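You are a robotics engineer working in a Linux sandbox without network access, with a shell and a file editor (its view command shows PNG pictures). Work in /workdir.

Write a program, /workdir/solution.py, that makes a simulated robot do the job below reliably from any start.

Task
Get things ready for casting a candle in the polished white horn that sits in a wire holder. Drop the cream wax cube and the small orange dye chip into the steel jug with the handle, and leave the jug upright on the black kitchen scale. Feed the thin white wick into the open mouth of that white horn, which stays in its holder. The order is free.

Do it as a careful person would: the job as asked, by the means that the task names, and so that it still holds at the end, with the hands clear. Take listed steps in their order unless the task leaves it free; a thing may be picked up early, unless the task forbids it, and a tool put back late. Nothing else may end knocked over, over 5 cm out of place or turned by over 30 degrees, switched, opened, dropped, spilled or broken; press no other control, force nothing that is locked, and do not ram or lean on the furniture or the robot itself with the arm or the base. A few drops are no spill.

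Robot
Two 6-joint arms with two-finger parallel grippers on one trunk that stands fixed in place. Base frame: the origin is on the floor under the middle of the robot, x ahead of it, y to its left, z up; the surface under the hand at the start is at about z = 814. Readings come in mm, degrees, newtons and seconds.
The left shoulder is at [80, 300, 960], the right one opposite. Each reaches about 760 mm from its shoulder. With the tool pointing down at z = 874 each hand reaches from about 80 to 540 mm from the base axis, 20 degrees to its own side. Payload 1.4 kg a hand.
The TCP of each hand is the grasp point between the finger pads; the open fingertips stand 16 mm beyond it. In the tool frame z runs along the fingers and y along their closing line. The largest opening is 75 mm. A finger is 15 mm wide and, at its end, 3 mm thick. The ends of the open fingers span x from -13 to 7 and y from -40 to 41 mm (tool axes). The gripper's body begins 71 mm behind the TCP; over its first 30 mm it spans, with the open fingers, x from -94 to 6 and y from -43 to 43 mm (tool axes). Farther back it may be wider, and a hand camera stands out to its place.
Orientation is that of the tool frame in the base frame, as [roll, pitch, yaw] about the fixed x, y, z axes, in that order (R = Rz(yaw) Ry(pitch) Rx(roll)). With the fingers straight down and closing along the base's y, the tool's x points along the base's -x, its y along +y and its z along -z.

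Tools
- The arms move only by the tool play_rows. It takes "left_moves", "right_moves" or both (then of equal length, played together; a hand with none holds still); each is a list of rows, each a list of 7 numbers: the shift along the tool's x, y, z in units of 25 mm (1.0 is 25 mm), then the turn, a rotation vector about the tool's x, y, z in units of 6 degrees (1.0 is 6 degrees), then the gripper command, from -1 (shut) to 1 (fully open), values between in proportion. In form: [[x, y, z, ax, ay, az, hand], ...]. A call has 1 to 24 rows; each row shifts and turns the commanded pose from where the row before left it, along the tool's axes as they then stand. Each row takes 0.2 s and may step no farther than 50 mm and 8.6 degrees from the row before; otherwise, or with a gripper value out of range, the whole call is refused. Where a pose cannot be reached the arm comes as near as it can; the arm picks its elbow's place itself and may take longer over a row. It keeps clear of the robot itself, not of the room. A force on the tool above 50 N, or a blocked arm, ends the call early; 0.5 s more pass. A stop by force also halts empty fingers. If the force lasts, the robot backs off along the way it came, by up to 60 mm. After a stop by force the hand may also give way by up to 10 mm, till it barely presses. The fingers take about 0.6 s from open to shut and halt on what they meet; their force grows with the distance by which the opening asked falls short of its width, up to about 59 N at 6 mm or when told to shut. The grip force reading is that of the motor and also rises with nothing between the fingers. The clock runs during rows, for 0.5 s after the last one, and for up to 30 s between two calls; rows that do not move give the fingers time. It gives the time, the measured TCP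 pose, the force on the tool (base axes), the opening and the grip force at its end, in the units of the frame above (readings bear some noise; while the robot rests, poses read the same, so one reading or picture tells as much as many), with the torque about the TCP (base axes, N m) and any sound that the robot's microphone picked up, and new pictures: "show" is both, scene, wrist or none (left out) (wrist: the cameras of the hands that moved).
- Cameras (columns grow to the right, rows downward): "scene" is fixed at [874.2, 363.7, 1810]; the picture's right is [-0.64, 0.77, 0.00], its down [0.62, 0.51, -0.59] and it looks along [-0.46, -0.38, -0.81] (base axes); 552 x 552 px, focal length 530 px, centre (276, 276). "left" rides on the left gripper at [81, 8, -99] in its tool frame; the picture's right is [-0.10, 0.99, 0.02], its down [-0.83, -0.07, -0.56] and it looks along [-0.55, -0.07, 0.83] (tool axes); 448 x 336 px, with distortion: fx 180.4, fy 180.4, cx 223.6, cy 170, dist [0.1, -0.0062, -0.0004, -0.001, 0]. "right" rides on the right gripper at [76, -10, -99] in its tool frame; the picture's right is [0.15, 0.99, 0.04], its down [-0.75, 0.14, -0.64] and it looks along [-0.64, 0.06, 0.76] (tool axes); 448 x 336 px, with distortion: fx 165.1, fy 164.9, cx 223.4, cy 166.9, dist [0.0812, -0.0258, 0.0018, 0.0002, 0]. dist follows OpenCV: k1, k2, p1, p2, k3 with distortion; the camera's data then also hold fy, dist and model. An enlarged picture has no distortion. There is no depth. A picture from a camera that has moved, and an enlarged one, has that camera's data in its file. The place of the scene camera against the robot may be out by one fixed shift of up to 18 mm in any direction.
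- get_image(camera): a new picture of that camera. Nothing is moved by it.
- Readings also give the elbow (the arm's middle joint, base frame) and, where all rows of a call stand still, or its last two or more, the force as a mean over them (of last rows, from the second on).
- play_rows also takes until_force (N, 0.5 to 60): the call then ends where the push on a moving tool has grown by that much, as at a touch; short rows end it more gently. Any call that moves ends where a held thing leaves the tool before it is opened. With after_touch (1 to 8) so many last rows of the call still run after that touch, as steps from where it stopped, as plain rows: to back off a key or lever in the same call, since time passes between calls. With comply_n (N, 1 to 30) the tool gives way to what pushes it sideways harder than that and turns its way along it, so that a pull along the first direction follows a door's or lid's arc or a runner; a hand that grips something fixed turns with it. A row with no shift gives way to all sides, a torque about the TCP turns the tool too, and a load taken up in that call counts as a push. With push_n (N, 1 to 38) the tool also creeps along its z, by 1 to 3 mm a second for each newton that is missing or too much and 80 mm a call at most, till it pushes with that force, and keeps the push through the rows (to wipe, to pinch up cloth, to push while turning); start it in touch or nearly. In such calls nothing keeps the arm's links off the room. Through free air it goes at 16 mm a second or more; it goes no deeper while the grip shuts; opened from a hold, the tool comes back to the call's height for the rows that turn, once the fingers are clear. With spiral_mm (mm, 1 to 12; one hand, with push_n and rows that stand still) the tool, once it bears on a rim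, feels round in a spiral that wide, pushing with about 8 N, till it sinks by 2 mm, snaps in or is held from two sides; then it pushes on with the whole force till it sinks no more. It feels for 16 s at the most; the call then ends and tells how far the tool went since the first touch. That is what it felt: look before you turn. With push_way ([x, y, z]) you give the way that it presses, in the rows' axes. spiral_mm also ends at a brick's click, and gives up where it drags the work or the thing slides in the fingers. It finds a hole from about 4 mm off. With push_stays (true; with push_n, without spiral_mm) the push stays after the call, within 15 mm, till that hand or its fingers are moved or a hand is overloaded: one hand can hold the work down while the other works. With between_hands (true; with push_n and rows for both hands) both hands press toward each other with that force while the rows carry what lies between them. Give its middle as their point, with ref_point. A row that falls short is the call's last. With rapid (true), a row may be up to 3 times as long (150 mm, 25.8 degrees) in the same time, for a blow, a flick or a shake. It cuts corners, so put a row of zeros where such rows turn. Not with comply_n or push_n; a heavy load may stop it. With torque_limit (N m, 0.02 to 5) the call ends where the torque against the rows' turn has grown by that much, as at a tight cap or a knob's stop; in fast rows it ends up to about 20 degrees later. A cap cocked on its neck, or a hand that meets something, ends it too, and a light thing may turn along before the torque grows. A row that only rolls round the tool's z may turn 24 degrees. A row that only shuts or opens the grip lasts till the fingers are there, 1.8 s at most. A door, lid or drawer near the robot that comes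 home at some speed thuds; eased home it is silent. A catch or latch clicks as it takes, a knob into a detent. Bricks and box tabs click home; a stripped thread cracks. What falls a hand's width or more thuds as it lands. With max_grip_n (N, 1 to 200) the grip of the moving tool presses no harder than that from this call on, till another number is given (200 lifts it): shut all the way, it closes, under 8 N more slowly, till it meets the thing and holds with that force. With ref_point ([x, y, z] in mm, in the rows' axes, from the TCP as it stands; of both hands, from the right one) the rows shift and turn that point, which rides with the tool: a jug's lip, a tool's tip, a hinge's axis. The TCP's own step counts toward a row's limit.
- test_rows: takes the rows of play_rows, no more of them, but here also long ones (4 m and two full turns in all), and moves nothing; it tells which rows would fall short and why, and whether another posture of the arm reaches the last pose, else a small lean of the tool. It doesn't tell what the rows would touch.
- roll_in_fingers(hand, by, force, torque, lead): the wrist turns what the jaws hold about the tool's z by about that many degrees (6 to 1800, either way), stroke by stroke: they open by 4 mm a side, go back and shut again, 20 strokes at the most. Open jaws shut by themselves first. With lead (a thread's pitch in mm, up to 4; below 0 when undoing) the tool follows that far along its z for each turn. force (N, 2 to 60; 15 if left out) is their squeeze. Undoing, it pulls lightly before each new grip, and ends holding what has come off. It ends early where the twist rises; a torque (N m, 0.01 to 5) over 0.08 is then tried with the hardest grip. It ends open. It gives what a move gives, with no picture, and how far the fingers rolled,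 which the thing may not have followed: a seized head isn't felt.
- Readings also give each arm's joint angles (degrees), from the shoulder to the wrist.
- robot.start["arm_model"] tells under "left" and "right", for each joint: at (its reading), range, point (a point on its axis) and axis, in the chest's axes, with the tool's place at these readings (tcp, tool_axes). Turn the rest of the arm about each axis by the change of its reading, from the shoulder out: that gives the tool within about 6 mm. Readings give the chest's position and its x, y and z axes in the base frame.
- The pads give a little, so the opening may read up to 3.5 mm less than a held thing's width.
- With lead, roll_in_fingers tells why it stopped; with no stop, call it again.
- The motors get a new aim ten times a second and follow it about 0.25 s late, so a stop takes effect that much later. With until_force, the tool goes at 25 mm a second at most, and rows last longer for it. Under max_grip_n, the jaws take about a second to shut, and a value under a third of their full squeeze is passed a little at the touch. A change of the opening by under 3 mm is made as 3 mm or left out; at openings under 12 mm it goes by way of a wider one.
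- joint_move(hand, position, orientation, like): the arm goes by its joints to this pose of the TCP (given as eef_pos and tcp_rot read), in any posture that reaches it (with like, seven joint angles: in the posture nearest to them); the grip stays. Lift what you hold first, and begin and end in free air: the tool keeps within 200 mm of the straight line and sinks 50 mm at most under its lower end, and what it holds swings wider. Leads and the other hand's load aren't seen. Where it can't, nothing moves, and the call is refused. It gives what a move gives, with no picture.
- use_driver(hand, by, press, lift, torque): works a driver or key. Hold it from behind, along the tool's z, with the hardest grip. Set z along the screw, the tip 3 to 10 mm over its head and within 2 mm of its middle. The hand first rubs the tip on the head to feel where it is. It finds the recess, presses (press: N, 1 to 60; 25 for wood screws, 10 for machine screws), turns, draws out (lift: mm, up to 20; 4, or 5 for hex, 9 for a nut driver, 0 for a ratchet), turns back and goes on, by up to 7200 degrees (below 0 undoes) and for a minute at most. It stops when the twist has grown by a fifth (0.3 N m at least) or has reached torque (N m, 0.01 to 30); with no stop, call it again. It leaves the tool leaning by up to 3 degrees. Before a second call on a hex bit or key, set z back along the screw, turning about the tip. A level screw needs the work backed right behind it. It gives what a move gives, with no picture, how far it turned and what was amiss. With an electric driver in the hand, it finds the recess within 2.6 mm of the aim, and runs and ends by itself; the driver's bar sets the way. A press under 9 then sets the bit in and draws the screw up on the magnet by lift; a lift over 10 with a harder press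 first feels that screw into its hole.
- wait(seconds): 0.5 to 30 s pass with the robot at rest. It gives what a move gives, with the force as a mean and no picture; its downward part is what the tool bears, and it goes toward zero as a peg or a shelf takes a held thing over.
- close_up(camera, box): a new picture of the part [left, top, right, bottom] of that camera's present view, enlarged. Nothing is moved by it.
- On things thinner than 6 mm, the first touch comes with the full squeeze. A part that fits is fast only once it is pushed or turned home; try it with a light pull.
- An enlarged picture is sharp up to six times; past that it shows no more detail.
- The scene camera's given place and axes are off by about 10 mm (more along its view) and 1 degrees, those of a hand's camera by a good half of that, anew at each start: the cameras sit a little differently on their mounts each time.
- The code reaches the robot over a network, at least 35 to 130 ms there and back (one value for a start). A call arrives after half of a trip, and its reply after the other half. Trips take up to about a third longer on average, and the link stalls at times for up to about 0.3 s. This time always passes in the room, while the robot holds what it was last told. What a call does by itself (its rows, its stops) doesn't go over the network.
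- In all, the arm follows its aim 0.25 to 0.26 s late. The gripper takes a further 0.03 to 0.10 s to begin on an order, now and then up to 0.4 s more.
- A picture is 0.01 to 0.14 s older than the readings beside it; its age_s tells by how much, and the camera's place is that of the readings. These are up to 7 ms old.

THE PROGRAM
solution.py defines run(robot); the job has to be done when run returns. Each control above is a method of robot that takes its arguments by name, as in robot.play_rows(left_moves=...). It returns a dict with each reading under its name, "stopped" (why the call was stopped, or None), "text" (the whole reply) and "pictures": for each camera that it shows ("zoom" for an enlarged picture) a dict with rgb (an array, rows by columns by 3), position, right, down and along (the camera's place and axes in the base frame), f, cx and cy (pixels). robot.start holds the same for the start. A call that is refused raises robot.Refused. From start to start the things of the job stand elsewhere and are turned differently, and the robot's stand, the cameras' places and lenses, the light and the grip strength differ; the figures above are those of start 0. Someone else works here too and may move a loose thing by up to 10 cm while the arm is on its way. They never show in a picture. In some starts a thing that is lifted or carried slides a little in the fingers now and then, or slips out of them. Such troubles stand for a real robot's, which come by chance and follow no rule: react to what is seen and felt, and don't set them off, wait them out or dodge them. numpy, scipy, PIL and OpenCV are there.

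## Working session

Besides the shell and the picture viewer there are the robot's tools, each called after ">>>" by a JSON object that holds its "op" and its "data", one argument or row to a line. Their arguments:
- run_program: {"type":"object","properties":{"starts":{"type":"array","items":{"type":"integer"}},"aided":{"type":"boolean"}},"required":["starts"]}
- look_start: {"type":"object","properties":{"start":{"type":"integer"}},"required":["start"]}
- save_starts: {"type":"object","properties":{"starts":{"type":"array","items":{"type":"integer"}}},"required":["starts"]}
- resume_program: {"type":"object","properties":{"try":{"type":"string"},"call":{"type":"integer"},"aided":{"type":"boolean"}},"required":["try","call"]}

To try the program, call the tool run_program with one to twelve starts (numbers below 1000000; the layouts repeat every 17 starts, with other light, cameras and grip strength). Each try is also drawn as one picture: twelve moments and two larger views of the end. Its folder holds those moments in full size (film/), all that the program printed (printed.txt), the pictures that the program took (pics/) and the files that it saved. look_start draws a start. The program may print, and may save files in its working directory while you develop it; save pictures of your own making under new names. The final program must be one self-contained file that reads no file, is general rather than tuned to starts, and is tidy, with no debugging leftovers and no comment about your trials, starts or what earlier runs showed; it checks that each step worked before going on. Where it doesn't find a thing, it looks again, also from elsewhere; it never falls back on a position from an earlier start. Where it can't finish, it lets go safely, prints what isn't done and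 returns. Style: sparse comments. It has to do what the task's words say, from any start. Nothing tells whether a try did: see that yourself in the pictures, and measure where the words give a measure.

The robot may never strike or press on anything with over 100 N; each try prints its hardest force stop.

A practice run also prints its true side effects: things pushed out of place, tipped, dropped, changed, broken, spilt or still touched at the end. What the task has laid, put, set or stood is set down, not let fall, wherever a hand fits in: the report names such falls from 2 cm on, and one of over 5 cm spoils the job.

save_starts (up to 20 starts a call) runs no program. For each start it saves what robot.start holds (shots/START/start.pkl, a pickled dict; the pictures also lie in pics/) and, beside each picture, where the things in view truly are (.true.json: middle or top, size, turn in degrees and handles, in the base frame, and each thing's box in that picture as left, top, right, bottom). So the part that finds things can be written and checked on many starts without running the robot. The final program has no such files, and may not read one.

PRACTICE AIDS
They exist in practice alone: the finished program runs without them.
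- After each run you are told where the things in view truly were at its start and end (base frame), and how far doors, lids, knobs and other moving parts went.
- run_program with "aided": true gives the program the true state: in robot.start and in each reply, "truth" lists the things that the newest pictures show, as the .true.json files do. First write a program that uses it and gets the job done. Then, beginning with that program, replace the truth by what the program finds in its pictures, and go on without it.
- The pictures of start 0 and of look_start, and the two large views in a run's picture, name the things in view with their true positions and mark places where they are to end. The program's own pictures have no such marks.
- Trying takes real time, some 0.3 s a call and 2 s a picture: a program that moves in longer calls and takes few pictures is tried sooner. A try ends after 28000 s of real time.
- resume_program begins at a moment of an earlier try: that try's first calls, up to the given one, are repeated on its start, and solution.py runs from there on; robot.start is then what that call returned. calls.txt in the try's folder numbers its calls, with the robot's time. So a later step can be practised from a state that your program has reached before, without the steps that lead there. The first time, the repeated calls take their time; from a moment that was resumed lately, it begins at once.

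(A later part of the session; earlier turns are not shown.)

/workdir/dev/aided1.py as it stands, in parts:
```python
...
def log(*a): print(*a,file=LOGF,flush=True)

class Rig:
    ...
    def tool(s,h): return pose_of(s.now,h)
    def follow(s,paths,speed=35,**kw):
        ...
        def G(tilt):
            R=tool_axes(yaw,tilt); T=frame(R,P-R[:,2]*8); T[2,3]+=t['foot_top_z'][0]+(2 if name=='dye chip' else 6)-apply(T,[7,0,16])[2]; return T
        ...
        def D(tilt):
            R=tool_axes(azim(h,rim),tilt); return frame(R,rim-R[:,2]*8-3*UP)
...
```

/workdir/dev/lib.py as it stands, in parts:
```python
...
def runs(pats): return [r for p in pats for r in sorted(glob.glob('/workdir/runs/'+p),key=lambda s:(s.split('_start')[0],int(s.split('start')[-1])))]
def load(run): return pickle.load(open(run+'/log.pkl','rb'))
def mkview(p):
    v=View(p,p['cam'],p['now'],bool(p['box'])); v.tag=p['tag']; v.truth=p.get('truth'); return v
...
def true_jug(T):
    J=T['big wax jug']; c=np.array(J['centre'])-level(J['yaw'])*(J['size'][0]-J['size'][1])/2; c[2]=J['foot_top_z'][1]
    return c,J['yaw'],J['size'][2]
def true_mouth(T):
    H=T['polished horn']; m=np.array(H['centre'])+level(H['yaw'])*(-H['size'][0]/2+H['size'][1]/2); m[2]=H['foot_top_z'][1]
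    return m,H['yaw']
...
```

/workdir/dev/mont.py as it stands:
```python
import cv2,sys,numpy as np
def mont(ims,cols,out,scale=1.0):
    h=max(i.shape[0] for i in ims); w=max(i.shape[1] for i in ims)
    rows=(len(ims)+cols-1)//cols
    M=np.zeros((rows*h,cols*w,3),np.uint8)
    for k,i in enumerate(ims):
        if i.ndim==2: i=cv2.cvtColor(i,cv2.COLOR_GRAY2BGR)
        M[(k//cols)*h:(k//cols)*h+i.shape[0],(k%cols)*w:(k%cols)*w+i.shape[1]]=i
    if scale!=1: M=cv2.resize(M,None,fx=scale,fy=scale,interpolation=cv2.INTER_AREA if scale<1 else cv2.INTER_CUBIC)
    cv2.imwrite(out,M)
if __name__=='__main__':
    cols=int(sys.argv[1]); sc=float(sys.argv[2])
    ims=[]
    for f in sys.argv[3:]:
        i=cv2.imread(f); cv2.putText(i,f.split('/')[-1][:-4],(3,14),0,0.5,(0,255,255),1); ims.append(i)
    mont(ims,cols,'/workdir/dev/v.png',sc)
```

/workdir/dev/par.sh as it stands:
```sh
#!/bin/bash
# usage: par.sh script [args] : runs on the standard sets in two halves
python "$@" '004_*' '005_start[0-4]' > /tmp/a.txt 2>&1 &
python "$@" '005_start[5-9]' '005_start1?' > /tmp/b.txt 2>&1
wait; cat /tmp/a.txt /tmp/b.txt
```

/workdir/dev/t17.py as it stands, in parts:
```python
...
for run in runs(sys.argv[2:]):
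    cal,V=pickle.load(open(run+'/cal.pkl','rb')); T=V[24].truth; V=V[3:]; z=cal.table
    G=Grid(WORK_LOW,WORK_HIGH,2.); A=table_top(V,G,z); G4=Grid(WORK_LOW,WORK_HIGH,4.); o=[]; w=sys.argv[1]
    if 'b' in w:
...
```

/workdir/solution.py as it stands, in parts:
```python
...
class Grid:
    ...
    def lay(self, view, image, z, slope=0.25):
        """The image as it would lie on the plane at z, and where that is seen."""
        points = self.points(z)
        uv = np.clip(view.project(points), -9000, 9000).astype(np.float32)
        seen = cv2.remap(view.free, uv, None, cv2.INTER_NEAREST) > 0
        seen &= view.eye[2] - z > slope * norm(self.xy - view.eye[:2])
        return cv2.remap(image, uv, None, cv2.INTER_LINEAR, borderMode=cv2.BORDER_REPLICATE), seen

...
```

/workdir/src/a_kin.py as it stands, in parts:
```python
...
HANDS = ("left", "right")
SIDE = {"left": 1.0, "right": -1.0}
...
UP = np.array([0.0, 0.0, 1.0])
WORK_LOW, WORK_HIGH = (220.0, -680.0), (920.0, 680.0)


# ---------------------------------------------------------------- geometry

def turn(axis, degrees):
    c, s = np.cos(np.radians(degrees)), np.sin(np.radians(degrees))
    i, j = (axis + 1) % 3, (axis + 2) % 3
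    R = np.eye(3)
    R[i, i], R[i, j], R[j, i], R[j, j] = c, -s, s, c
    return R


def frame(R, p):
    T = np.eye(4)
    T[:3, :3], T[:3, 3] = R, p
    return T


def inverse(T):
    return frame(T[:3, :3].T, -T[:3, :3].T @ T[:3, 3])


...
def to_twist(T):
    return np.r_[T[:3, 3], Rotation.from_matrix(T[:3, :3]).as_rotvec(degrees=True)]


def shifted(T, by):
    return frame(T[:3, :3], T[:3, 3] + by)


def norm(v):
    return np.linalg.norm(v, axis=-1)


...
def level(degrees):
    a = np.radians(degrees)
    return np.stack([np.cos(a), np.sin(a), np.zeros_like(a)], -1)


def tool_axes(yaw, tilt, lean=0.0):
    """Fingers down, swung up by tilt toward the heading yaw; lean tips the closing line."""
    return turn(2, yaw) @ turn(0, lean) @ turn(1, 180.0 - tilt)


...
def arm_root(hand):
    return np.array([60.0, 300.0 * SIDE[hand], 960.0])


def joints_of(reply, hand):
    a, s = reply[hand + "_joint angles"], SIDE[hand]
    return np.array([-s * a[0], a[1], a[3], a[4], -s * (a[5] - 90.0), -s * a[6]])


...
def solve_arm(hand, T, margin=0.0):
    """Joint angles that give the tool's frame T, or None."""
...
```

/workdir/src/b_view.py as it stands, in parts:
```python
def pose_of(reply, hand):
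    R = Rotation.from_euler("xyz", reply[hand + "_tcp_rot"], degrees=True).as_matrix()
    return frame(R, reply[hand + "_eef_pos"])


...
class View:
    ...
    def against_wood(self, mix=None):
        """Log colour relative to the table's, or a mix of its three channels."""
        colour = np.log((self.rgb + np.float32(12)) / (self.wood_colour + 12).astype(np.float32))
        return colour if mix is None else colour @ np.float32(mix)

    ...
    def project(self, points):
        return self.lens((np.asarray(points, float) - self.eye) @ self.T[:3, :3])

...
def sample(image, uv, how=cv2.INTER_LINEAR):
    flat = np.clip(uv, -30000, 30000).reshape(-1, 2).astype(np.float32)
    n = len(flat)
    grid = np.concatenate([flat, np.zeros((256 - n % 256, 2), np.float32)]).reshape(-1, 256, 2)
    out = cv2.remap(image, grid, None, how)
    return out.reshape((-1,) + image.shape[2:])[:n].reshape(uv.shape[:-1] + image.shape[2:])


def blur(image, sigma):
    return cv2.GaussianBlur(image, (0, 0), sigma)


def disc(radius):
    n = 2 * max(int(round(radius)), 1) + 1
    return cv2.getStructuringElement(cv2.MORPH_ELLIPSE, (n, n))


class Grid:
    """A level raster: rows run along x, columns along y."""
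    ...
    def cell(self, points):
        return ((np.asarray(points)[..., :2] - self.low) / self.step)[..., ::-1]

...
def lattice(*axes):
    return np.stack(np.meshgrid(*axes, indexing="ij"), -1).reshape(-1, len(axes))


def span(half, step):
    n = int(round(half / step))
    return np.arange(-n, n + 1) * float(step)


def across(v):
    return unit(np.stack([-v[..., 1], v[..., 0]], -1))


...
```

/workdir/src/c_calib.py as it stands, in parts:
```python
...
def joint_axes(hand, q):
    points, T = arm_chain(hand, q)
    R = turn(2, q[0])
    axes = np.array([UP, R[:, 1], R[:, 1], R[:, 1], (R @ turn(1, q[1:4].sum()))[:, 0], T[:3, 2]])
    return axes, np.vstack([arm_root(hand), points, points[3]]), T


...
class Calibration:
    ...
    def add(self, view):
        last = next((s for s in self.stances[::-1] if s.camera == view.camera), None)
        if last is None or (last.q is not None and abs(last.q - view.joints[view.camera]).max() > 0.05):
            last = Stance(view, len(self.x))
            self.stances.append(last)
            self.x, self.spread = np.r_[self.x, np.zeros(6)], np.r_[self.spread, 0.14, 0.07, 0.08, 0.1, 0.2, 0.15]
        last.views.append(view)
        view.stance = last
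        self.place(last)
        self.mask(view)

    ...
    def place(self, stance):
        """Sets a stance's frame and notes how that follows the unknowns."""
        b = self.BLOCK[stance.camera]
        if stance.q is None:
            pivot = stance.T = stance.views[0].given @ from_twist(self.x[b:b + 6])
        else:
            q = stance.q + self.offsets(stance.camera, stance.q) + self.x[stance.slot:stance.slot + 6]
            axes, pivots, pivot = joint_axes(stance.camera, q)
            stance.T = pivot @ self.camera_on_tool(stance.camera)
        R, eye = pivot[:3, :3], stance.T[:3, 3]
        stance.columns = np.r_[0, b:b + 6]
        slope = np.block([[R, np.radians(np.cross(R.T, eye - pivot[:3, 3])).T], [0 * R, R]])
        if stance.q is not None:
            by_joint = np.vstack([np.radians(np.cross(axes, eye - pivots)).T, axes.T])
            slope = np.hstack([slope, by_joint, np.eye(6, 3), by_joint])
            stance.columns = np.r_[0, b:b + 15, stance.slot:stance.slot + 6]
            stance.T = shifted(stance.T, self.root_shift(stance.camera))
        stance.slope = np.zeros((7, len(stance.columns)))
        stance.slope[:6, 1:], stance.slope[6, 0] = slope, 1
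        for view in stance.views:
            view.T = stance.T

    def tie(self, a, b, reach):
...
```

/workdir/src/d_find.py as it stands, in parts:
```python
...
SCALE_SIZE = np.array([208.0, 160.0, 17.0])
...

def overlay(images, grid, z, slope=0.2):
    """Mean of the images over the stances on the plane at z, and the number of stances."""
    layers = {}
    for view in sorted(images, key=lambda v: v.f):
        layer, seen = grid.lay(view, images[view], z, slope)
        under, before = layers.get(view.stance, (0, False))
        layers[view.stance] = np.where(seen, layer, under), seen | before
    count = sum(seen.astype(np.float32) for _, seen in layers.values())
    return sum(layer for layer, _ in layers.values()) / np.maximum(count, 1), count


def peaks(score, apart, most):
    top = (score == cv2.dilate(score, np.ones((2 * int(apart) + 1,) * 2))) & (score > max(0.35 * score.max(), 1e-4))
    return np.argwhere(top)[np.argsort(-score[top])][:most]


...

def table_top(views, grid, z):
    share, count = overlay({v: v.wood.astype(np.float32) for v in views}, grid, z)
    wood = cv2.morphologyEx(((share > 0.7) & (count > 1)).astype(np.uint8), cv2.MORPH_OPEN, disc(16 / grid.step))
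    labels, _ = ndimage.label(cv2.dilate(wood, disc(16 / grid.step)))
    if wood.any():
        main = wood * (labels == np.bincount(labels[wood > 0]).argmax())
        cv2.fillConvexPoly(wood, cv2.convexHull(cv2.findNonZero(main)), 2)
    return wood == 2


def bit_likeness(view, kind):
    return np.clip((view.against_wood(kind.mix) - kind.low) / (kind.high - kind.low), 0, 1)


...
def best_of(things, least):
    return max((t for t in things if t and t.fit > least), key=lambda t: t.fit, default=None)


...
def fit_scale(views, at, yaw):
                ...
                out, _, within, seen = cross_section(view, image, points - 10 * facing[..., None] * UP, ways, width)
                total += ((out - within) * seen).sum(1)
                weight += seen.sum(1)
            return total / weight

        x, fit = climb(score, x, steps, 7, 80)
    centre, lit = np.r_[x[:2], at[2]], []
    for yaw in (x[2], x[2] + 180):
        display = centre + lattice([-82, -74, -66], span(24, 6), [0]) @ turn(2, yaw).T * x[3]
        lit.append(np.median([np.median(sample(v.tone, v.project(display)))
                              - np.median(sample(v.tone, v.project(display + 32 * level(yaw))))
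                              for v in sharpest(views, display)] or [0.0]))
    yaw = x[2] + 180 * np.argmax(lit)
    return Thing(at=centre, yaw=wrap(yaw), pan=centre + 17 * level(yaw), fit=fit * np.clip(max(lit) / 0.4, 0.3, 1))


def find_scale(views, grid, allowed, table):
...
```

View /workdir/dev/v.png

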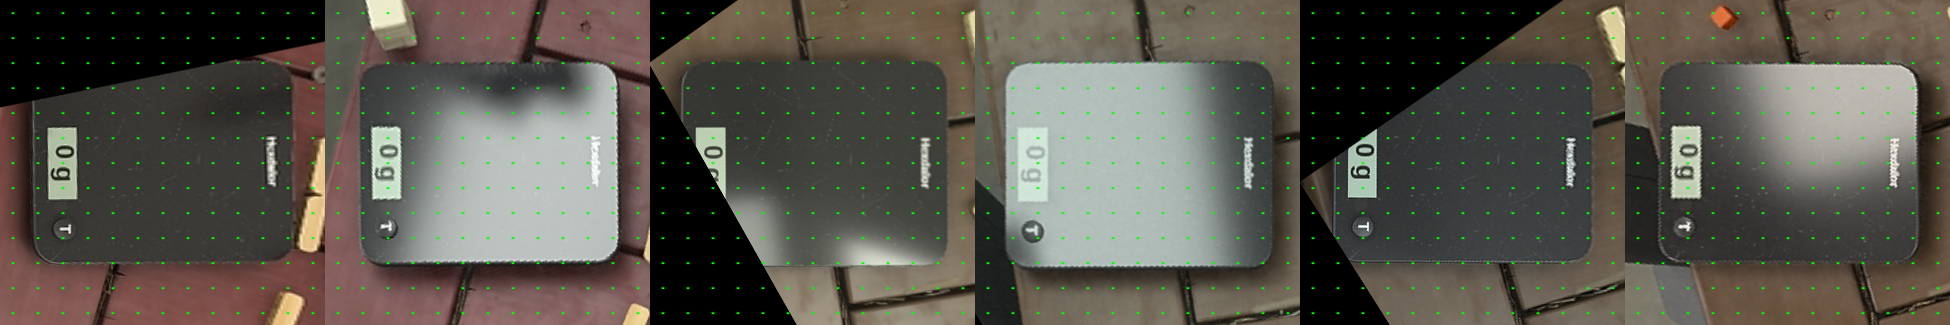

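```bash
cd /workdir && python - <<'E'
s=open('src/d_find.py').read()
s=s.replace("lattice([-82, -74, -66], span(24, 6), [0])","lattice([-86, -80, -74], span(24, 6), [0])")
s=s.replace("np.median([np.median(sample(v.tone, v.project(display)))","np.median([np.percentile(sample(v.tone, v.project(display)), 70)")
open('src/d_find.py','w').write(s)
E
cat > dev/fric.py <<'E'
def run(robot):
    g=Rig(robot); rng=np.random.default_rng(1); D=[]
    g.follow({h:[solve_arm(h,frame(tool_axes(0,4),g.tool(h)[:3,3]+[0,0,45])),solve_arm(h,frame(tool_axes(0,16),g.tool(h)[:3,3]+[0,0,125]))] for h in HANDS})
    def go(Q,speed,kind):
        a0={h:g.aim[h].copy() for h in HANDS}; m0={h:solve_arm(h,g.tool(h),-9) for h in HANDS}
        g.follow({h:[Q[h]] for h in HANDS},speed)
        for h in HANDS: D.append((h,kind,speed,a0[h],m0[h],g.aim[h].copy(),solve_arm(h,g.tool(h),-9),joints_of(g.now,h)))
    for k in range(14):
        T={}
        for h in HANDS:
            while True:
                sw=SIDE[h]*rng.uniform(-15,20); T[h]=frame(tool_axes(sw+rng.uniform(-25,25),rng.uniform(15,60)),(arm_root(h)+rng.uniform(380,500)*level(sw))*[1,1,0]+rng.uniform(1050,1100)*UP)
                if all(solve_arm(h,shifted(T[h],d),3) is not None for d in ([0,0,0],[0,0,-40],[20,0,20],[-20,0,20])): break
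        go({h:solve_arm(h,T[h]) for h in HANDS},(35,15)[k%2],'long')
        go({h:solve_arm(h,shifted(T[h],-40*UP)) for h in HANDS},10,'down')
        for i in range(4): go({h:g.aim[h]+rng.normal(size=6)*.7 for h in HANDS},10,'small')
    pickle.dump(D,open('fric.pkl','wb'))
E
cat src/a_kin.py src/b_view.py dev/aided1.py dev/fric.py > solution.py; dev/par.sh dev/t17.py s | cut -c1-60 | paste - - 
```

```text
t7 scale [-2.3  0.5  0. ] y1 0.65/0.06 0.3s	13 scale [-0.6  0.9  0. ] y-0 0.69/0.06 0.3s
t0 scale [1.7 1.3 0. ] y1 0.62/0.15 0.3s	t1 scale [-1.2  0.5  0. ] y-0 0.74/0.10 0.3s
t2 scale [-2.3 -1.1  0. ] y-0 0.66/0.04 0.3s	t3 scale [0.2 0.6 0. ] y-0 0.70/0.08 0.3s
t4 scale [-1.4  0.6  0. ] y-0 0.59/0.06 0.3s	t5 scale [-2.2  0.5  0. ] y-1 0.70/0.06 0.3s
t6 scale [0.8 2.1 0. ] y0 0.70/0.07 0.3s	t8 scale [ 0.4 -0.2  0. ] y0 0.68/0.12 0.3s
t9 scale [-2.9  4.1  0. ] y0 0.72/0.00 0.2s	10 scale [-0.7  1.   0. ] y1 0.72/0.08 0.3s
11 scale [-1.7 -0.2  0. ] y-0 0.68/0.13 0.4s	15 scale [-1.  -0.6  0. ] y0 0.65/0.14 0.3s
```

>>> {"op": "run_program", "data": {
  "starts": [12,14,16],
  "aided": true
}}

```text
start 12: the program ran to its end; ended at 126 s after 85 calls; force stops 0; side effects: none; picture: runs/006_start12/film.png
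truly, at the start (base frame, mm): wax cube middle [396.0, 38.0, 820.0], turned 107.0 degrees; big wax jug middle [524.0, 146.0, 870.0], turned 99.0 degrees; dye chip middle [586.0, -41.0, 812.0], turned -60.0 degrees; kitchen scale pan top [514.0, -200.0, 825.0], turned -90.0 degrees; tabbed wick middle [619.0, -94.0, 859.0], turned -82.0 degrees; polished horn middle [796.0, -5.0, 945.0], turned -9.0 degrees; kitchen scale tare button middle [415.0, -253.0, 826.0], slid to -0.0 (shut 0.0, open 2.0); funnel middle [471.0, -430.0, 867.0], turned -109.0 degrees; kitchen scale middle [496.0, -200.0, 816.0], turned -90.0 degrees; slotted wick bar middle [611.0, -323.0, 810.0], turned 78.0 degrees; cow horn middle [354.0, -589.0, 825.0], turned -108.0 degrees; dye tray middle [638.0, 231.0, 811.0], turned -73.0 degrees; slotted wick bar middle [631.0, -170.0, 810.0], turned -91.0 degrees; lighter button middle [680.0, -254.0, 830.0], slid to -0.0 (shut 0.0, open 6.0); lighter safety slide middle [686.0, -228.0, 829.0], slid to -0.0 (shut 0.0, open 6.0); long lighter middle [677.0, -268.0, 817.0], turned -103.0 degrees
truly, at the end (base frame, mm): wax cube middle [396.0, 38.0, 820.0], turned 107.0 degrees; big wax jug middle [524.0, 146.0, 870.0], turned 99.0 degrees; dye chip middle [586.0, -41.0, 812.0], turned -60.0 degrees; kitchen scale pan top [514.0, -200.0, 825.0], turned -90.0 degrees; tabbed wick middle [619.0, -94.0, 859.0], turned -82.0 degrees; polished horn middle [796.0, -5.0, 945.0], turned -9.0 degrees; funnel middle [471.0, -430.0, 867.0], turned -109.0 degrees; slotted wick bar middle [611.0, -323.0, 810.0], turned 78.0 degrees; kitchen scale tare button middle [415.0, -253.0, 826.0], slid to -0.0 (shut 0.0, open 2.0); cow horn middle [354.0, -589.0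, 825.0], turned -108.0 degrees; kitchen scale middle [496.0, -200.0, 816.0], turned -90.0 degrees; lighter button middle [680.0, -254.0, 830.0], slid to -0.0 (shut 0.0, open 6.0); lighter safety slide middle [686.0, -228.0, 829.0], slid to -0.0 (shut 0.0, open 6.0); dye tray middle [638.0, 231.0, 811.0], turned -73.0 degrees; cow horn middle [702.0, -563.0, 824.0], turned -112.0 degrees; long lighter middle [677.0, -268.0, 817.0], turned -103.0 degrees
truly, parts that move: kitchen scale tare button slides from 0 (shut) to 2 (open) mm: -0 at the start, -0 to -0 on the way, -0 at the end; lighter button slides from 0 (shut) to 6 (open) mm: -0 at the start, -0 to -0 on the way, -0 at the end; lighter safety slide slides from 0 (shut) to 6 (open) mm: -0 at the start, -0 to -0 on the way, -0 at the end

start 14: the program ran to its end; ended at 118 s after 85 calls; force stops 0; side effects: none; picture: runs/006_start14/film.png
truly, at the start (base frame, mm): wax cube middle [445.0, 102.0, 804.0], turned 70.0 degrees; big wax jug middle [385.0, 268.0, 853.0], turned 119.0 degrees; dye chip middle [484.0, 11.0, 797.0], turned 163.0 degrees; kitchen scale pan top [457.0, -126.0, 809.0], turned -102.0 degrees; tabbed wick middle [586.0, 29.0, 842.0], turned -86.0 degrees; polished horn middle [750.0, 127.0, 925.0], turned 0.0 degrees; dye tray middle [525.0, 281.0, 796.0], turned -67.0 degrees; cow horn middle [387.0, -498.0, 809.0], turned -100.0 degrees; kitchen scale tare button middle [353.0, -156.0, 810.0], slid to -0.0 (shut 0.0, open 2.0); funnel middle [536.0, -414.0, 850.0], turned -130.0 degrees; linseed oil bottle middle [455.0, 484.0, 860.0], turned -73.0 degrees; oil bottle cap middle [455.0, 484.0, 924.0], turned -73.0 degrees; wax tray middle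 [673.0, 341.0, 800.0], turned -94.0 degrees; kitchen scale middle [441.0, -122.0, 800.0], turned -102.0 degrees; slotted wick bar middle [612.0, -210.0, 794.0], turned -85.0 degrees; lighter button middle [639.0, -121.0, 814.0], slid to -0.0 (shut 0.0, open 6.0)
truly, at the end (base frame, mm): wax cube middle [445.0, 102.0, 804.0], turned 70.0 degrees; big wax jug middle [385.0, 268.0, 853.0], turned 119.0 degrees; dye chip middle [484.0, 11.0, 797.0], turned 163.0 degrees; kitchen scale pan top [457.0, -126.0, 809.0], turned -102.0 degrees; tabbed wick middle [586.0, 29.0, 842.0], turned -86.0 degrees; polished horn middle [750.0, 127.0, 925.0], turned 0.0 degrees; funnel middle [536.0, -414.0, 850.0], turned -130.0 degrees; cow horn middle [387.0, -498.0, 809.0], turned -100.0 degrees; dye tray middle [525.0, 281.0, 796.0], turned -67.0 degrees; sanding block middle [632.0, -565.0, 806.0], turned -60.0 degrees; slotted wick bar middle [612.0, -210.0, 794.0], turned -85.0 degrees; cow horn middle [718.0, -425.0, 808.0], turned -104.0 degrees; oil bottle cap middle [455.0, 484.0, 924.0], turned -73.0 degrees; kitchen scale tare button middle [353.0, -156.0, 810.0], slid to -0.0 (shut 0.0, open 2.0); kitchen scale middle [441.0, -122.0, 800.0], turned -102.0 degrees; linseed oil bottle middle [455.0, 484.0, 860.0], turned -73.0 degrees
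truly, parts that move: kitchen scale tare button slides from 0 (shut) to 2 (open) mm: -0 at the start, -0 to -0 on the way, -0 at the end; lighter button slides from 0 (shut) to 6 (open) mm: -0 at the start, -0 to -0 on the way, -0 at the end; lighter safety slide slides from 0 (shut) to 6 (open) mm: -0 at the start, -0 to -0 on the way, -0 at the end

start 16: the program ran to its end; ended at 121 s after 85 calls; force stops 0; side effects: none; picture: runs/006_start16/film.png
truly, at the start (base frame, mm): wax cube middle [324.0, -81.0, 812.0], turned -51.0 degrees; big wax jug middle [392.0, 227.0, 861.0], turned -90.0 degrees; dye chip middle [431.0, -62.0, 804.0], turned -126.0 degrees; kitchen scale pan top [417.0, -214.0, 817.0], turned -82.0 degrees; tabbed wick middle [556.0, -86.0, 850.0], turned -78.0 degrees; polished horn middle [707.0, -45.0, 935.0], turned -13.0 degrees; kitchen scale tare button middle [328.0, -278.0, 818.0], slid to -0.0 (shut 0.0, open 2.0); kitchen scale middle [400.0, -216.0, 808.0], turned -82.0 degrees; slotted wick bar middle [543.0, -301.0, 802.0], turned -97.0 degrees; funnel middle [433.0, 446.0, 858.0], turned 40.0 degrees; dye tray middle [546.0, 149.0, 803.0], turned -114.0 degrees; lighter button middle [592.0, -240.0, 822.0], slid to -0.0 (shut 0.0, open 6.0); slotted wick bar middle [560.0, -179.0, 802.0], turned -99.0 degrees; lighter safety slide middle [596.0, -215.0, 821.0], slid to -0.0 (shut 0.0, open 6.0); long lighter middle [589.0, -255.0, 809.0], turned -100.0 degrees; wax tray middle [711.0, 182.0, 808.0], turned -95.0 degrees
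truly, at the end (base frame, mm): wax cube middle [324.0, -81.0, 812.0], turned -51.0 degrees; big wax jug middle [392.0, 227.0, 861.0], turned -90.0 degrees; dye chip middle [431.0, -62.0, 804.0], turned -126.0 degrees; kitchen scale pan top [417.0, -214.0, 817.0], turned -82.0 degrees; tabbed wick middle [556.0, -86.0, 850.0], turned -78.0 degrees; polished horn middle [707.0, -45.0, 935.0], turned -13.0 degrees; slotted wick bar middle [543.0, -301.0, 802.0], turned -97.0 degrees; lighter button middle [592.0, -240.0, 822.0], slid to -0.0 (shut 0.0, open 6.0); dye tray middle [546.0, 149.0, 803.0], turned -114.0 degrees; cow horn middle [619.0, -571.0, 816.0], turned -112.0 degrees; lighter safety slide middle [596.0, -215.0, 821.0], slid to -0.0 (shut 0.0, open 6.0); long lighter middle [589.0, -255.0, 809.0], turned -100.0 degrees; kitchen scale middle [400.0, -216.0, 808.0], turned -82.0 degrees; kitchen scale tare button middle [328.0, -278.0, 818.0], slid to -0.0 (shut 0.0, open 2.0); candle snuffer middle [668.0, -247.0, 817.0], turned -90.0 degrees; slotted wick bar middle [560.0, -179.0, 802.0], turned -99.0 degrees
truly, parts that move: kitchen scale tare button slides from 0 (shut) to 2 (open) mm: -0 at the start, -0 to -0 on the way, -0 at the end; lighter button slides from 0 (shut) to 6 (open) mm: -0 at the start, -0 to -0 on the way, -0 at the end; lighter safety slide slides from 0 (shut) to 6 (open) mm: -0 at the start, -0 to -0 on the way, -0 at the end
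```

```bash
cd /workdir && python - <<'E'
exec(open('/workdir/dev/lib.py').read())
np.set_printoptions(precision=2)
for run in runs(['006_*']):
    D=pickle.load(open(run+'/fric.pkl','rb'))
    for h in HANDS:
        o=''
        for kind,sp in(('long',35),('long',15),('down',10),('small',10)):
            d=[x for x in D if x[0]==h and x[1]==kind and x[2]==sp]
            a0,m0,a1,m1=(np.array([x[i] for x in d]) for i in(3,4,5,6))
            lead=(a1-m1); s=np.sign(m1-m0); ok=abs(m1-m0)>(.12 if kind=='small' else .8)
            b=[];c=[];r=[]
            for j in range(6):
                k=ok[:,j]; v=(lead*s)[k,j]; b.append(v.mean() if k.any() else np.nan); r.append(v.std() if k.any() else np.nan); c.append((lead[k,j]-s[k,j]*b[-1]).mean() if k.any() else np.nan)
            if h=='left' or kind=='small': print(run[-2:],h[0],kind,sp,'band',np.array(b),'sd',np.array(r),'bias',np.array(c))
    print('   read-ik',np.std([x[6]-x[7] for x in D],0))
E
```

```text
12 l long 35 band [0.22 0.55 0.34 0.36 0.37 0.42] sd [0.11 0.25 0.47 0.45 0.19 0.22] bias [-0.09 -0.17  0.34 -0.39 -0.12 -0.12]
12 l long 15 band [0.21 0.54 0.35 0.31 0.37 0.32] sd [0.12 0.23 0.33 0.22 0.19 0.07] bias [-0.04 -0.2   0.17 -0.1  -0.05 -0.01]
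12 l down 10 band [ nan 0.8  0.66 0.72  nan  nan] sd [ nan 0.13 0.17 0.12  nan  nan] bias [nan  0.  0.  0. nan nan]
12 l small 10 band [0.17 0.69 0.3  0.34 0.27 0.28] sd [0.18 0.22 0.32 0.42 0.25 0.22] bias [-0.13 -0.04  0.15 -0.28 -0.07 -0.13]
12 r small 10 band [0.15 0.67 0.34 0.3  0.17 0.17] sd [0.16 0.26 0.42 0.34 0.15 0.16] bias [-0.   -0.17  0.23 -0.17 -0.03 -0.05]
   read-ik [0.03 0.05 0.07 0.07 0.06 0.04]
14 l long 35 band [0.11 0.6  0.51 0.46 0.28 0.44] sd [0.15 0.19 0.2  0.14 0.28 0.11] bias [-0.14 -0.06  0.04 -0.11 -0.22 -0.01]
14 l long 15 band [0.15 0.51 0.36 0.3  0.31 0.29] sd [0.15 0.13 0.3  0.25 0.18 0.18] bias [-0.13 -0.1   0.06 -0.05 -0.13 -0.06]
14 l down 10 band [ nan 0.66 0.52 0.56  nan  nan] sd [ nan 0.15 0.26 0.22  nan  nan] bias [nan -0. -0.  0. nan nan]
14 l small 10 band [0.16 0.64 0.27 0.32 0.23 0.27] sd [0.18 0.18 0.32 0.29 0.23 0.16] bias [-0.11 -0.06  0.07 -0.14 -0.15 -0.1 ]
14 r small 10 band [0.14 0.59 0.39 0.3  0.21 0.19] sd [0.12 0.27 0.37 0.37 0.21 0.16] bias [-0.03 -0.17  0.23 -0.22 -0.06 -0.  ]
   read-ik [0.04 0.04 0.07 0.06 0.05 0.04]
16 l long 35 band [0.15 0.58 0.45 0.5  0.38 0.36] sd [0.12 0.14 0.31 0.23 0.17 0.18] bias [-0.09 -0.03 -0.11  0.03 -0.11 -0.05]
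16 l long 15 band [0.17 0.38 0.27 0.17 0.26 0.26] sd [0.16 0.25 0.25 0.14 0.17 0.15] bias [-0.14 -0.12  0.13 -0.03  0.03 -0.07]
16 l down 10 band [ nan 0.78 0.72 0.75  nan  nan] sd [ nan 0.11 0.26 0.26  nan  nan] bias [nan -0. -0.  0. nan nan]
16 l small 10 band [0.18 0.61 0.28 0.31 0.26 0.21] sd [0.17 0.2  0.38 0.35 0.22 0.18] bias [-0.1  -0.09  0.22 -0.2  -0.06 -0.05]
16 r small 10 band [0.14 0.59 0.27 0.17 0.2  0.28] sd [0.17 0.3  0.43 0.4  0.19 0.16] bias [-0.06 -0.18  0.25 -0.26 -0.06  0.02]
   read-ik [0.04 0.05 0.06 0.06 0.06 0.04]
```

```bash
cd /workdir && python - <<'E'
exec(open('/workdir/dev/lib.py').read())
import re
np.set_printoptions(precision=1)
for run in runs(['004_*','005_*']):
    t=open(run+'/log.txt').read(); h=re.search(r'\njug (\w+)',t); o=''
    for m in re.finditer(r'qlag \[(.*?)\] \[(.*?)\]',t):
        lag,q=(np.array(m.group(i).split(),float) for i in(1,2)); ax,pv,T=joint_axes(h.group(1),q); lev=(ax*np.cross(T[:3,3]-pv,-UP)).sum(1)
        o+=f' {lag} lev {lev[1:5].round()}'
    L=load(run); d=[]; 
    for c in HANDS:
        P=[p for p in L if p['cam']==c]; M=[inverse(pose_of(p['now'],c))@mkview(p).given for p in P]; d+=[to_twist(M[0]@inverse(m)) for m in M]
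    d=np.array(d); print(run[-2:],o,'creep %.1f %.2f'%(norm(d[:,:3]).max(),norm(d[:,3:]).max()))
print(L[5]['position'],L[5]['right'])
E
grep -h -A1 "jaws 0 .* open [4-9]\.\|lift55\|carried" runs/005_start{2,3,8}/log.txt | grep -v "^--\|qlag" | cut -c1-150
```

```text
t7  creep 1.6 0.24
13  creep 1.2 0.22
t0  [-0.1  0.3  2.3  1.2 -0.3  0.3] lev [570. 357. 121.  -4.] [ 0.2  0.5  1.3  2.3 -0.3  0.6] lev [417. 372. 120.  -6.] creep 2.0 0.23
t1  [ 0.1  1.4  1.5  1.9 -0.6  0.9] lev [367. 443. 197.  -8.] [ 1.5  0.   0.8  4.6 -4.1  2.9] lev [661. 447. 199.  -4.] creep 1.4 0.32
t2  [0.1 0.1 2.8 0.5 0.2 0.4] lev [537. 340.  93.  42.] [ 0.4  1.6  0.5  2.1 -0.7  0.4] lev [364. 370. 120.  -7.] creep 1.5 0.19
t3  [ 0.   1.8  1.7  2.4 -0.9  0.7] lev [434. 408. 164. -22.] [ 0.3  0.9  1.1  3.2 -0.4  0.5] lev [619. 422. 171.  -4.] creep 3.0 0.40
t4  [ 0.1 -1.1  1.4 -1.   0.6 -0.2] lev [570. 363. 115. -19.] [ 0.5  0.5 -0.2  0.1  0.6  0.5] lev [393. 369. 120.   6.] creep 1.7 0.20
t5  [ 0.   1.2  1.5  1.  -1.2  0.3] lev [295. 349. 101.  -7.] [ 0.2  0.4  2.2  0.2 -1.   0.2] lev [545. 351. 102.  -4.] creep 1.3 0.26
t6  [-0.3  1.1  1.9  2.2 -0.7  0.2] lev [298. 389. 137. -10.] [ 0.  0.  0. -0. -0. -0.] lev [361. 388. 137.  -2.] creep 1.0 0.22
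t8  [-0.2  1.9  1.   1.  -1.4  0.8] lev [397. 356. 106. -73.] [ 0.2  1.1  0.5  3.2 -0.3  0.9] lev [614. 421. 171.  -5.] creep 1.4 0.30
t9  [0.  0.5 1.9 2.1 0.  0.4] lev [573. 362. 115.  19.] [-0.1  1.6  0.4  2.7 -0.6  0.2] lev [392. 368. 120.  -6.] creep 1.9 0.25
10  [-0.   1.3  2.1  2.2 -0.5  0.5] lev [348. 402. 155.  -9.] [ 0.   0.4  2.2  2.4 -1.   0.4] lev [597. 406. 155.  -5.] creep 0.7 0.24
11  [-0.1  1.5  1.4  1.1 -0.9  0.3] lev [318. 365. 114. -20.] [ 0.1  0.9  0.9  1.8 -0.8  0.5] lev [561. 364. 120.  -4.] creep 0.8 0.19
15  [ 0.1  1.8  1.6  2.  -0.6  0.5] lev [387. 398. 155.  -8.] [ 0.2  0.7  1.4  2.7 -1.   0.3] lev [600. 407. 156.  -5.] creep 1.4 0.24
[ 253.2  428.1 1164.5] [0.6 0.8 0.1]
jaws 0 115.4 right pos [355.8 173.8 913.8] lag [ 0.1  2.2 -6.7] F [4.1, 5.3, 1.4] open 6.2 60.3
   T big wax jug [399.0, 148.0, 856.0] -67.0 1 [794.0, 919.0] [140.0, 96.0, 123.0]
lift55 118.8 right pos [349.3 166.2 950.8] lag [ -6.6  -8.8 -17.8] F [-3.6, -4.7, -5.3] open 6.0 59.8
carried 126.2 right pos [ 411.2 -170.8  957.2] lag [-11.1   1.1 -17.4] F [2.7, 1.7, -3.2] open 6.0 59.8
jaws 0 113.2 left pos [508.9 220.6 930.5] lag [2.  1.6 5.7] F [-2.0, 0.0, 3.3] open 9.4 54.6
   T big wax jug [483.0, 205.0, 874.0] 112.0 4 [806.0, 941.0] [142.0, 97.0, 125.0]
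lift55 117.1 left pos [494.1 223.4 952.4] lag [-13.7   4.7 -32. ] F [-0.3, 1.3, -6.1] open 6.1 54.4
carried 124.5 left pos [ 463.3 -178.6  964.1] lag [ -5.2  13.1 -27.3] F [-10.6, 13.1, -6.9] open 6.1 53.7
jaws 0 107.5 left pos [487.3 332.8 939.3] lag [2.1 0.1 5. ] F [-0.7, 0.0, 2.7] open 7.2 52.0
   T big wax jug [467.0, 279.0, 886.0] -74.0 5 [817.0, 954.0] [143.0, 98.0, 126.0]
lift55 111.4 left pos [480.3 333.5 971.7] lag [ -5.9   1.4 -22.7] F [-1.0, -1.5, -7.2] open 7.2 52.5
carried 120.0 left pos [ 472.2 -167.1  977.6] lag [ -3.9  10.8 -24.8] F [-10.3, 12.3, -7.4] open 7.2 52.0
```

```bash
cd /workdir && python - <<'E'
s=open('src/d_find.py').read()
a=s.index('def overlay'); b=s.index('def peaks')
s=s[:a]+'''def plane_layers(images, grid, z, slope=0.2):
    """For each stance, its images as they would lie on the plane at z, and where that is seen."""
    layers = {}
    for view in sorted(images, key=lambda v: v.f):
        layer, seen = grid.lay(view, images[view], z, slope)
        under, before = layers.get(view.stance, (0, False))
        layers[view.stance] = np.where(seen if layer.ndim == 2 else seen[..., None], layer, under), seen | before
    return layers


def overlay(images, grid, z, slope=0.2):
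    total, count = np.zeros((2,) + grid.shape, np.float32)
    for layer, seen in plane_layers(images, grid, z, slope).values():
        total += layer
        count += seen
    return total / np.maximum(count, 1), count


'''+s[b:]
a=s.index('def table_top'); b=s.index('def bit_likeness')
s=s[:a]+'''class TableTop:
    def __init__(self, views, z):
        self.z, self.grid = z, Grid((160, -1100), (1300, 1100), 4.0)
        share, count = overlay({v: v.wood.astype(np.float32) for v in views}, self.grid, z)
        wood = cv2.morphologyEx(((share > 0.7) & (count > 1)).astype(np.uint8), cv2.MORPH_OPEN, disc(4))
        if not wood.any():
            raise Trouble("the table is not in sight")
        labels, _ = ndimage.label(cv2.dilate(wood, disc(4)))
        main = wood * (labels == np.bincount(labels[wood > 0]).argmax())
        self.corners = self.grid.place(cv2.convexHull(cv2.findNonZero(main))[:, 0], z)[:, :2]

    def depth(self, points):
        """How far inside the table's edge the points are."""
        inward = across(self.corners - np.roll(self.corners, -1, 0))
        return (np.asarray(points)[..., :2] @ inward.T - (self.corners * inward).sum(1)).min(-1)


'''+s[b:]
open('src/d_find.py','w').write(s)
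s=open('src/a_kin.py').read()
s=s.replace('''(920.0, 680.0)

''','''(920.0, 680.0)


class Trouble(Exception):
    """A step did not work."""


class Slipped(Trouble):
    """What was held has left the fingers."""

''',1)
open('src/a_kin.py','w').write(s)
s=open('src/c_calib.py').read()
s=s.replace(".max() > 0.05):",".max() > 0.5):")
s=s.replace("""        for view in stance.views:
            view.T = stance.T
""","""        for view in stance.views:
            view.T = stance.T @ inverse(stance.views[0].given) @ view.given
""")
open('src/c_calib.py','w').write(s)
s=open('dev/t17.py').read().replace("A=table_top(V,G,z)","A=TableTop(V,z).depth(G.xy)>0"); open('dev/t17.py','w').write(s)
E
cat > src/e_room.py <<'E'


# ---------------------------------------------------------------- what is in the way

def middle_value(layers, seen):
    ranked = np.sort(np.where(seen[..., None], layers, 9.0), 0)
    return np.take_along_axis(ranked, (np.maximum(seen.sum(0) - 1, 0) // 2)[None, ..., None], 0)[0]


def bare_table(views, top, flat):
    """For each stance, a map of the top: 1 where something hides it, 2 where it shows."""
    images = {v: blur(v.against_wood(), max(v.f / (900 if v.camera == "scene" else 330), 0.3)) for v in views}
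    by_stance = plane_layers(images, top.grid, top.z)
    layers, seen = (np.array(part) for part in zip(*by_stance.values()))
    seen &= top.depth(top.grid.xy) > 0
    for limit in (0.5, 0.3):
        usual = middle_value(layers, seen)
        for layer, sight in zip(layers, seen):
            near = np.float32(sight & (norm(layer - usual) < limit))
            layer -= cv2.blur((layer - usual) * near[..., None], (51, 51)) / (cv2.blur(near, (51, 51)) + 0.02)[..., None]
    usual = middle_value(layers, seen)
    light = (layers - usual).mean(-1)
    same = seen & (np.hypot(light / 0.2, norm(layers - usual - light[..., None]) / 0.1) < 1)
    shade = usual.mean(-1)
    wood = (abs(shade) < 0.45) & (norm(usual - shade[..., None]) < 0.2)
    same &= flat | (cv2.morphologyEx(np.uint8(wood), cv2.MORPH_CLOSE, disc(2)) > 0)
    return dict(zip(by_stance, np.uint8(seen) + (same & (same.sum(0) > 1))))


def relief(views, grid, top, scale):
    """Heights of what stands on the table: the space through which no camera sees the bare top."""
    flat = box_distance(top.grid.points(scale.at[2]), scale.at, scale.yaw, SCALE_SIZE) < 0 if scale else False
    maps, heights = bare_table(views, top, flat), np.arange(0.0, 260, grid.step)
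    filled = [np.zeros(grid.shape)]
    for height in heights[1:]:
        points, votes, shows = grid.points(top.z + height), 0, 0
        for stance, sight in maps.items():
            eye, weight = stance.T[:3, 3], 2 if stance.camera == "scene" else 1
            if eye[2] > top.z + height + 20:
                behind = eye + (points - eye) * (eye[2] - top.z) / (eye[2] - top.z - height)
                code = sample(sight, top.grid.cell(behind), cv2.INTER_NEAREST)
                votes, shows = votes + weight * (code > 0), shows + weight * (code > 1)
        solid = np.uint8((votes >= 3) & (shows <= 0.26 * votes) & (top.depth(grid.xy) > 0))
        solid = cv2.dilate(cv2.morphologyEx(solid, cv2.MORPH_OPEN, disc(1)), disc(1))
        filled.append(np.where(solid, 1.0, -0.6))
    return heights[np.cumsum(filled, 0).argmax(0)]


def box_distance(points, centre, yaw, size):
    beyond = abs((points - centre) @ turn(2, yaw)) - size / 2
    return norm(np.maximum(beyond, 0)) + np.minimum(beyond.max(-1), 0)
E
cat > dev/t14.py <<'E'
exec(open('/workdir/dev/lib.py').read())
ims=[]
for run in runs(sys.argv[1:]):
    cal,V=pickle.load(open(run+'/cal.pkl','rb')); t0=time.time(); T=V[-1].truth; V=V[3:]
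    top=TableTop(V,cal.table); G4=Grid(WORK_LOW,WORK_HIGH,4.); sc=best_of(find_scale(V,G4,top.depth(G4.xy)>0,top.z),0)
    W=Grid(WORK_LOW,WORK_HIGH,5.); Hh=relief(V,W,top,sc)
    hm=cv2.resize(cv2.applyColorMap(np.clip(Hh,0,255).astype(np.uint8),cv2.COLORMAP_TURBO),None,fx=2,fy=2,interpolation=0)
    cv2.polylines(hm,[np.int32(W.cell(top.corners)*2)],True,(128,128,128))
    for n,r in (('linseed oil bottle',25),('funnel',53),('wax cube',20),('tabbed wick',7)):
        if n in T: cv2.circle(hm,tuple(np.int32(W.cell(T[n]['centre'])*2+1)),int(r/2.5),(255,255,255),1)
    for c,r in ((true_jug(T)[0],49),(true_mouth(T)[0],27)): cv2.circle(hm,tuple(np.int32(W.cell(c)*2+1)),int(r/2.5),(255,255,255),1)
    hm=hm[::-1,::-1].copy(); cv2.putText(hm,run[-2:],(3,270),0,.6,(255,255,255)); ims.append(hm)
print(time.time()-t0); mont(ims,3,'dev/v.png',1)
E
python dev/t14.py '004_*' '005_*'
```

```text
1.7356247901916504
```

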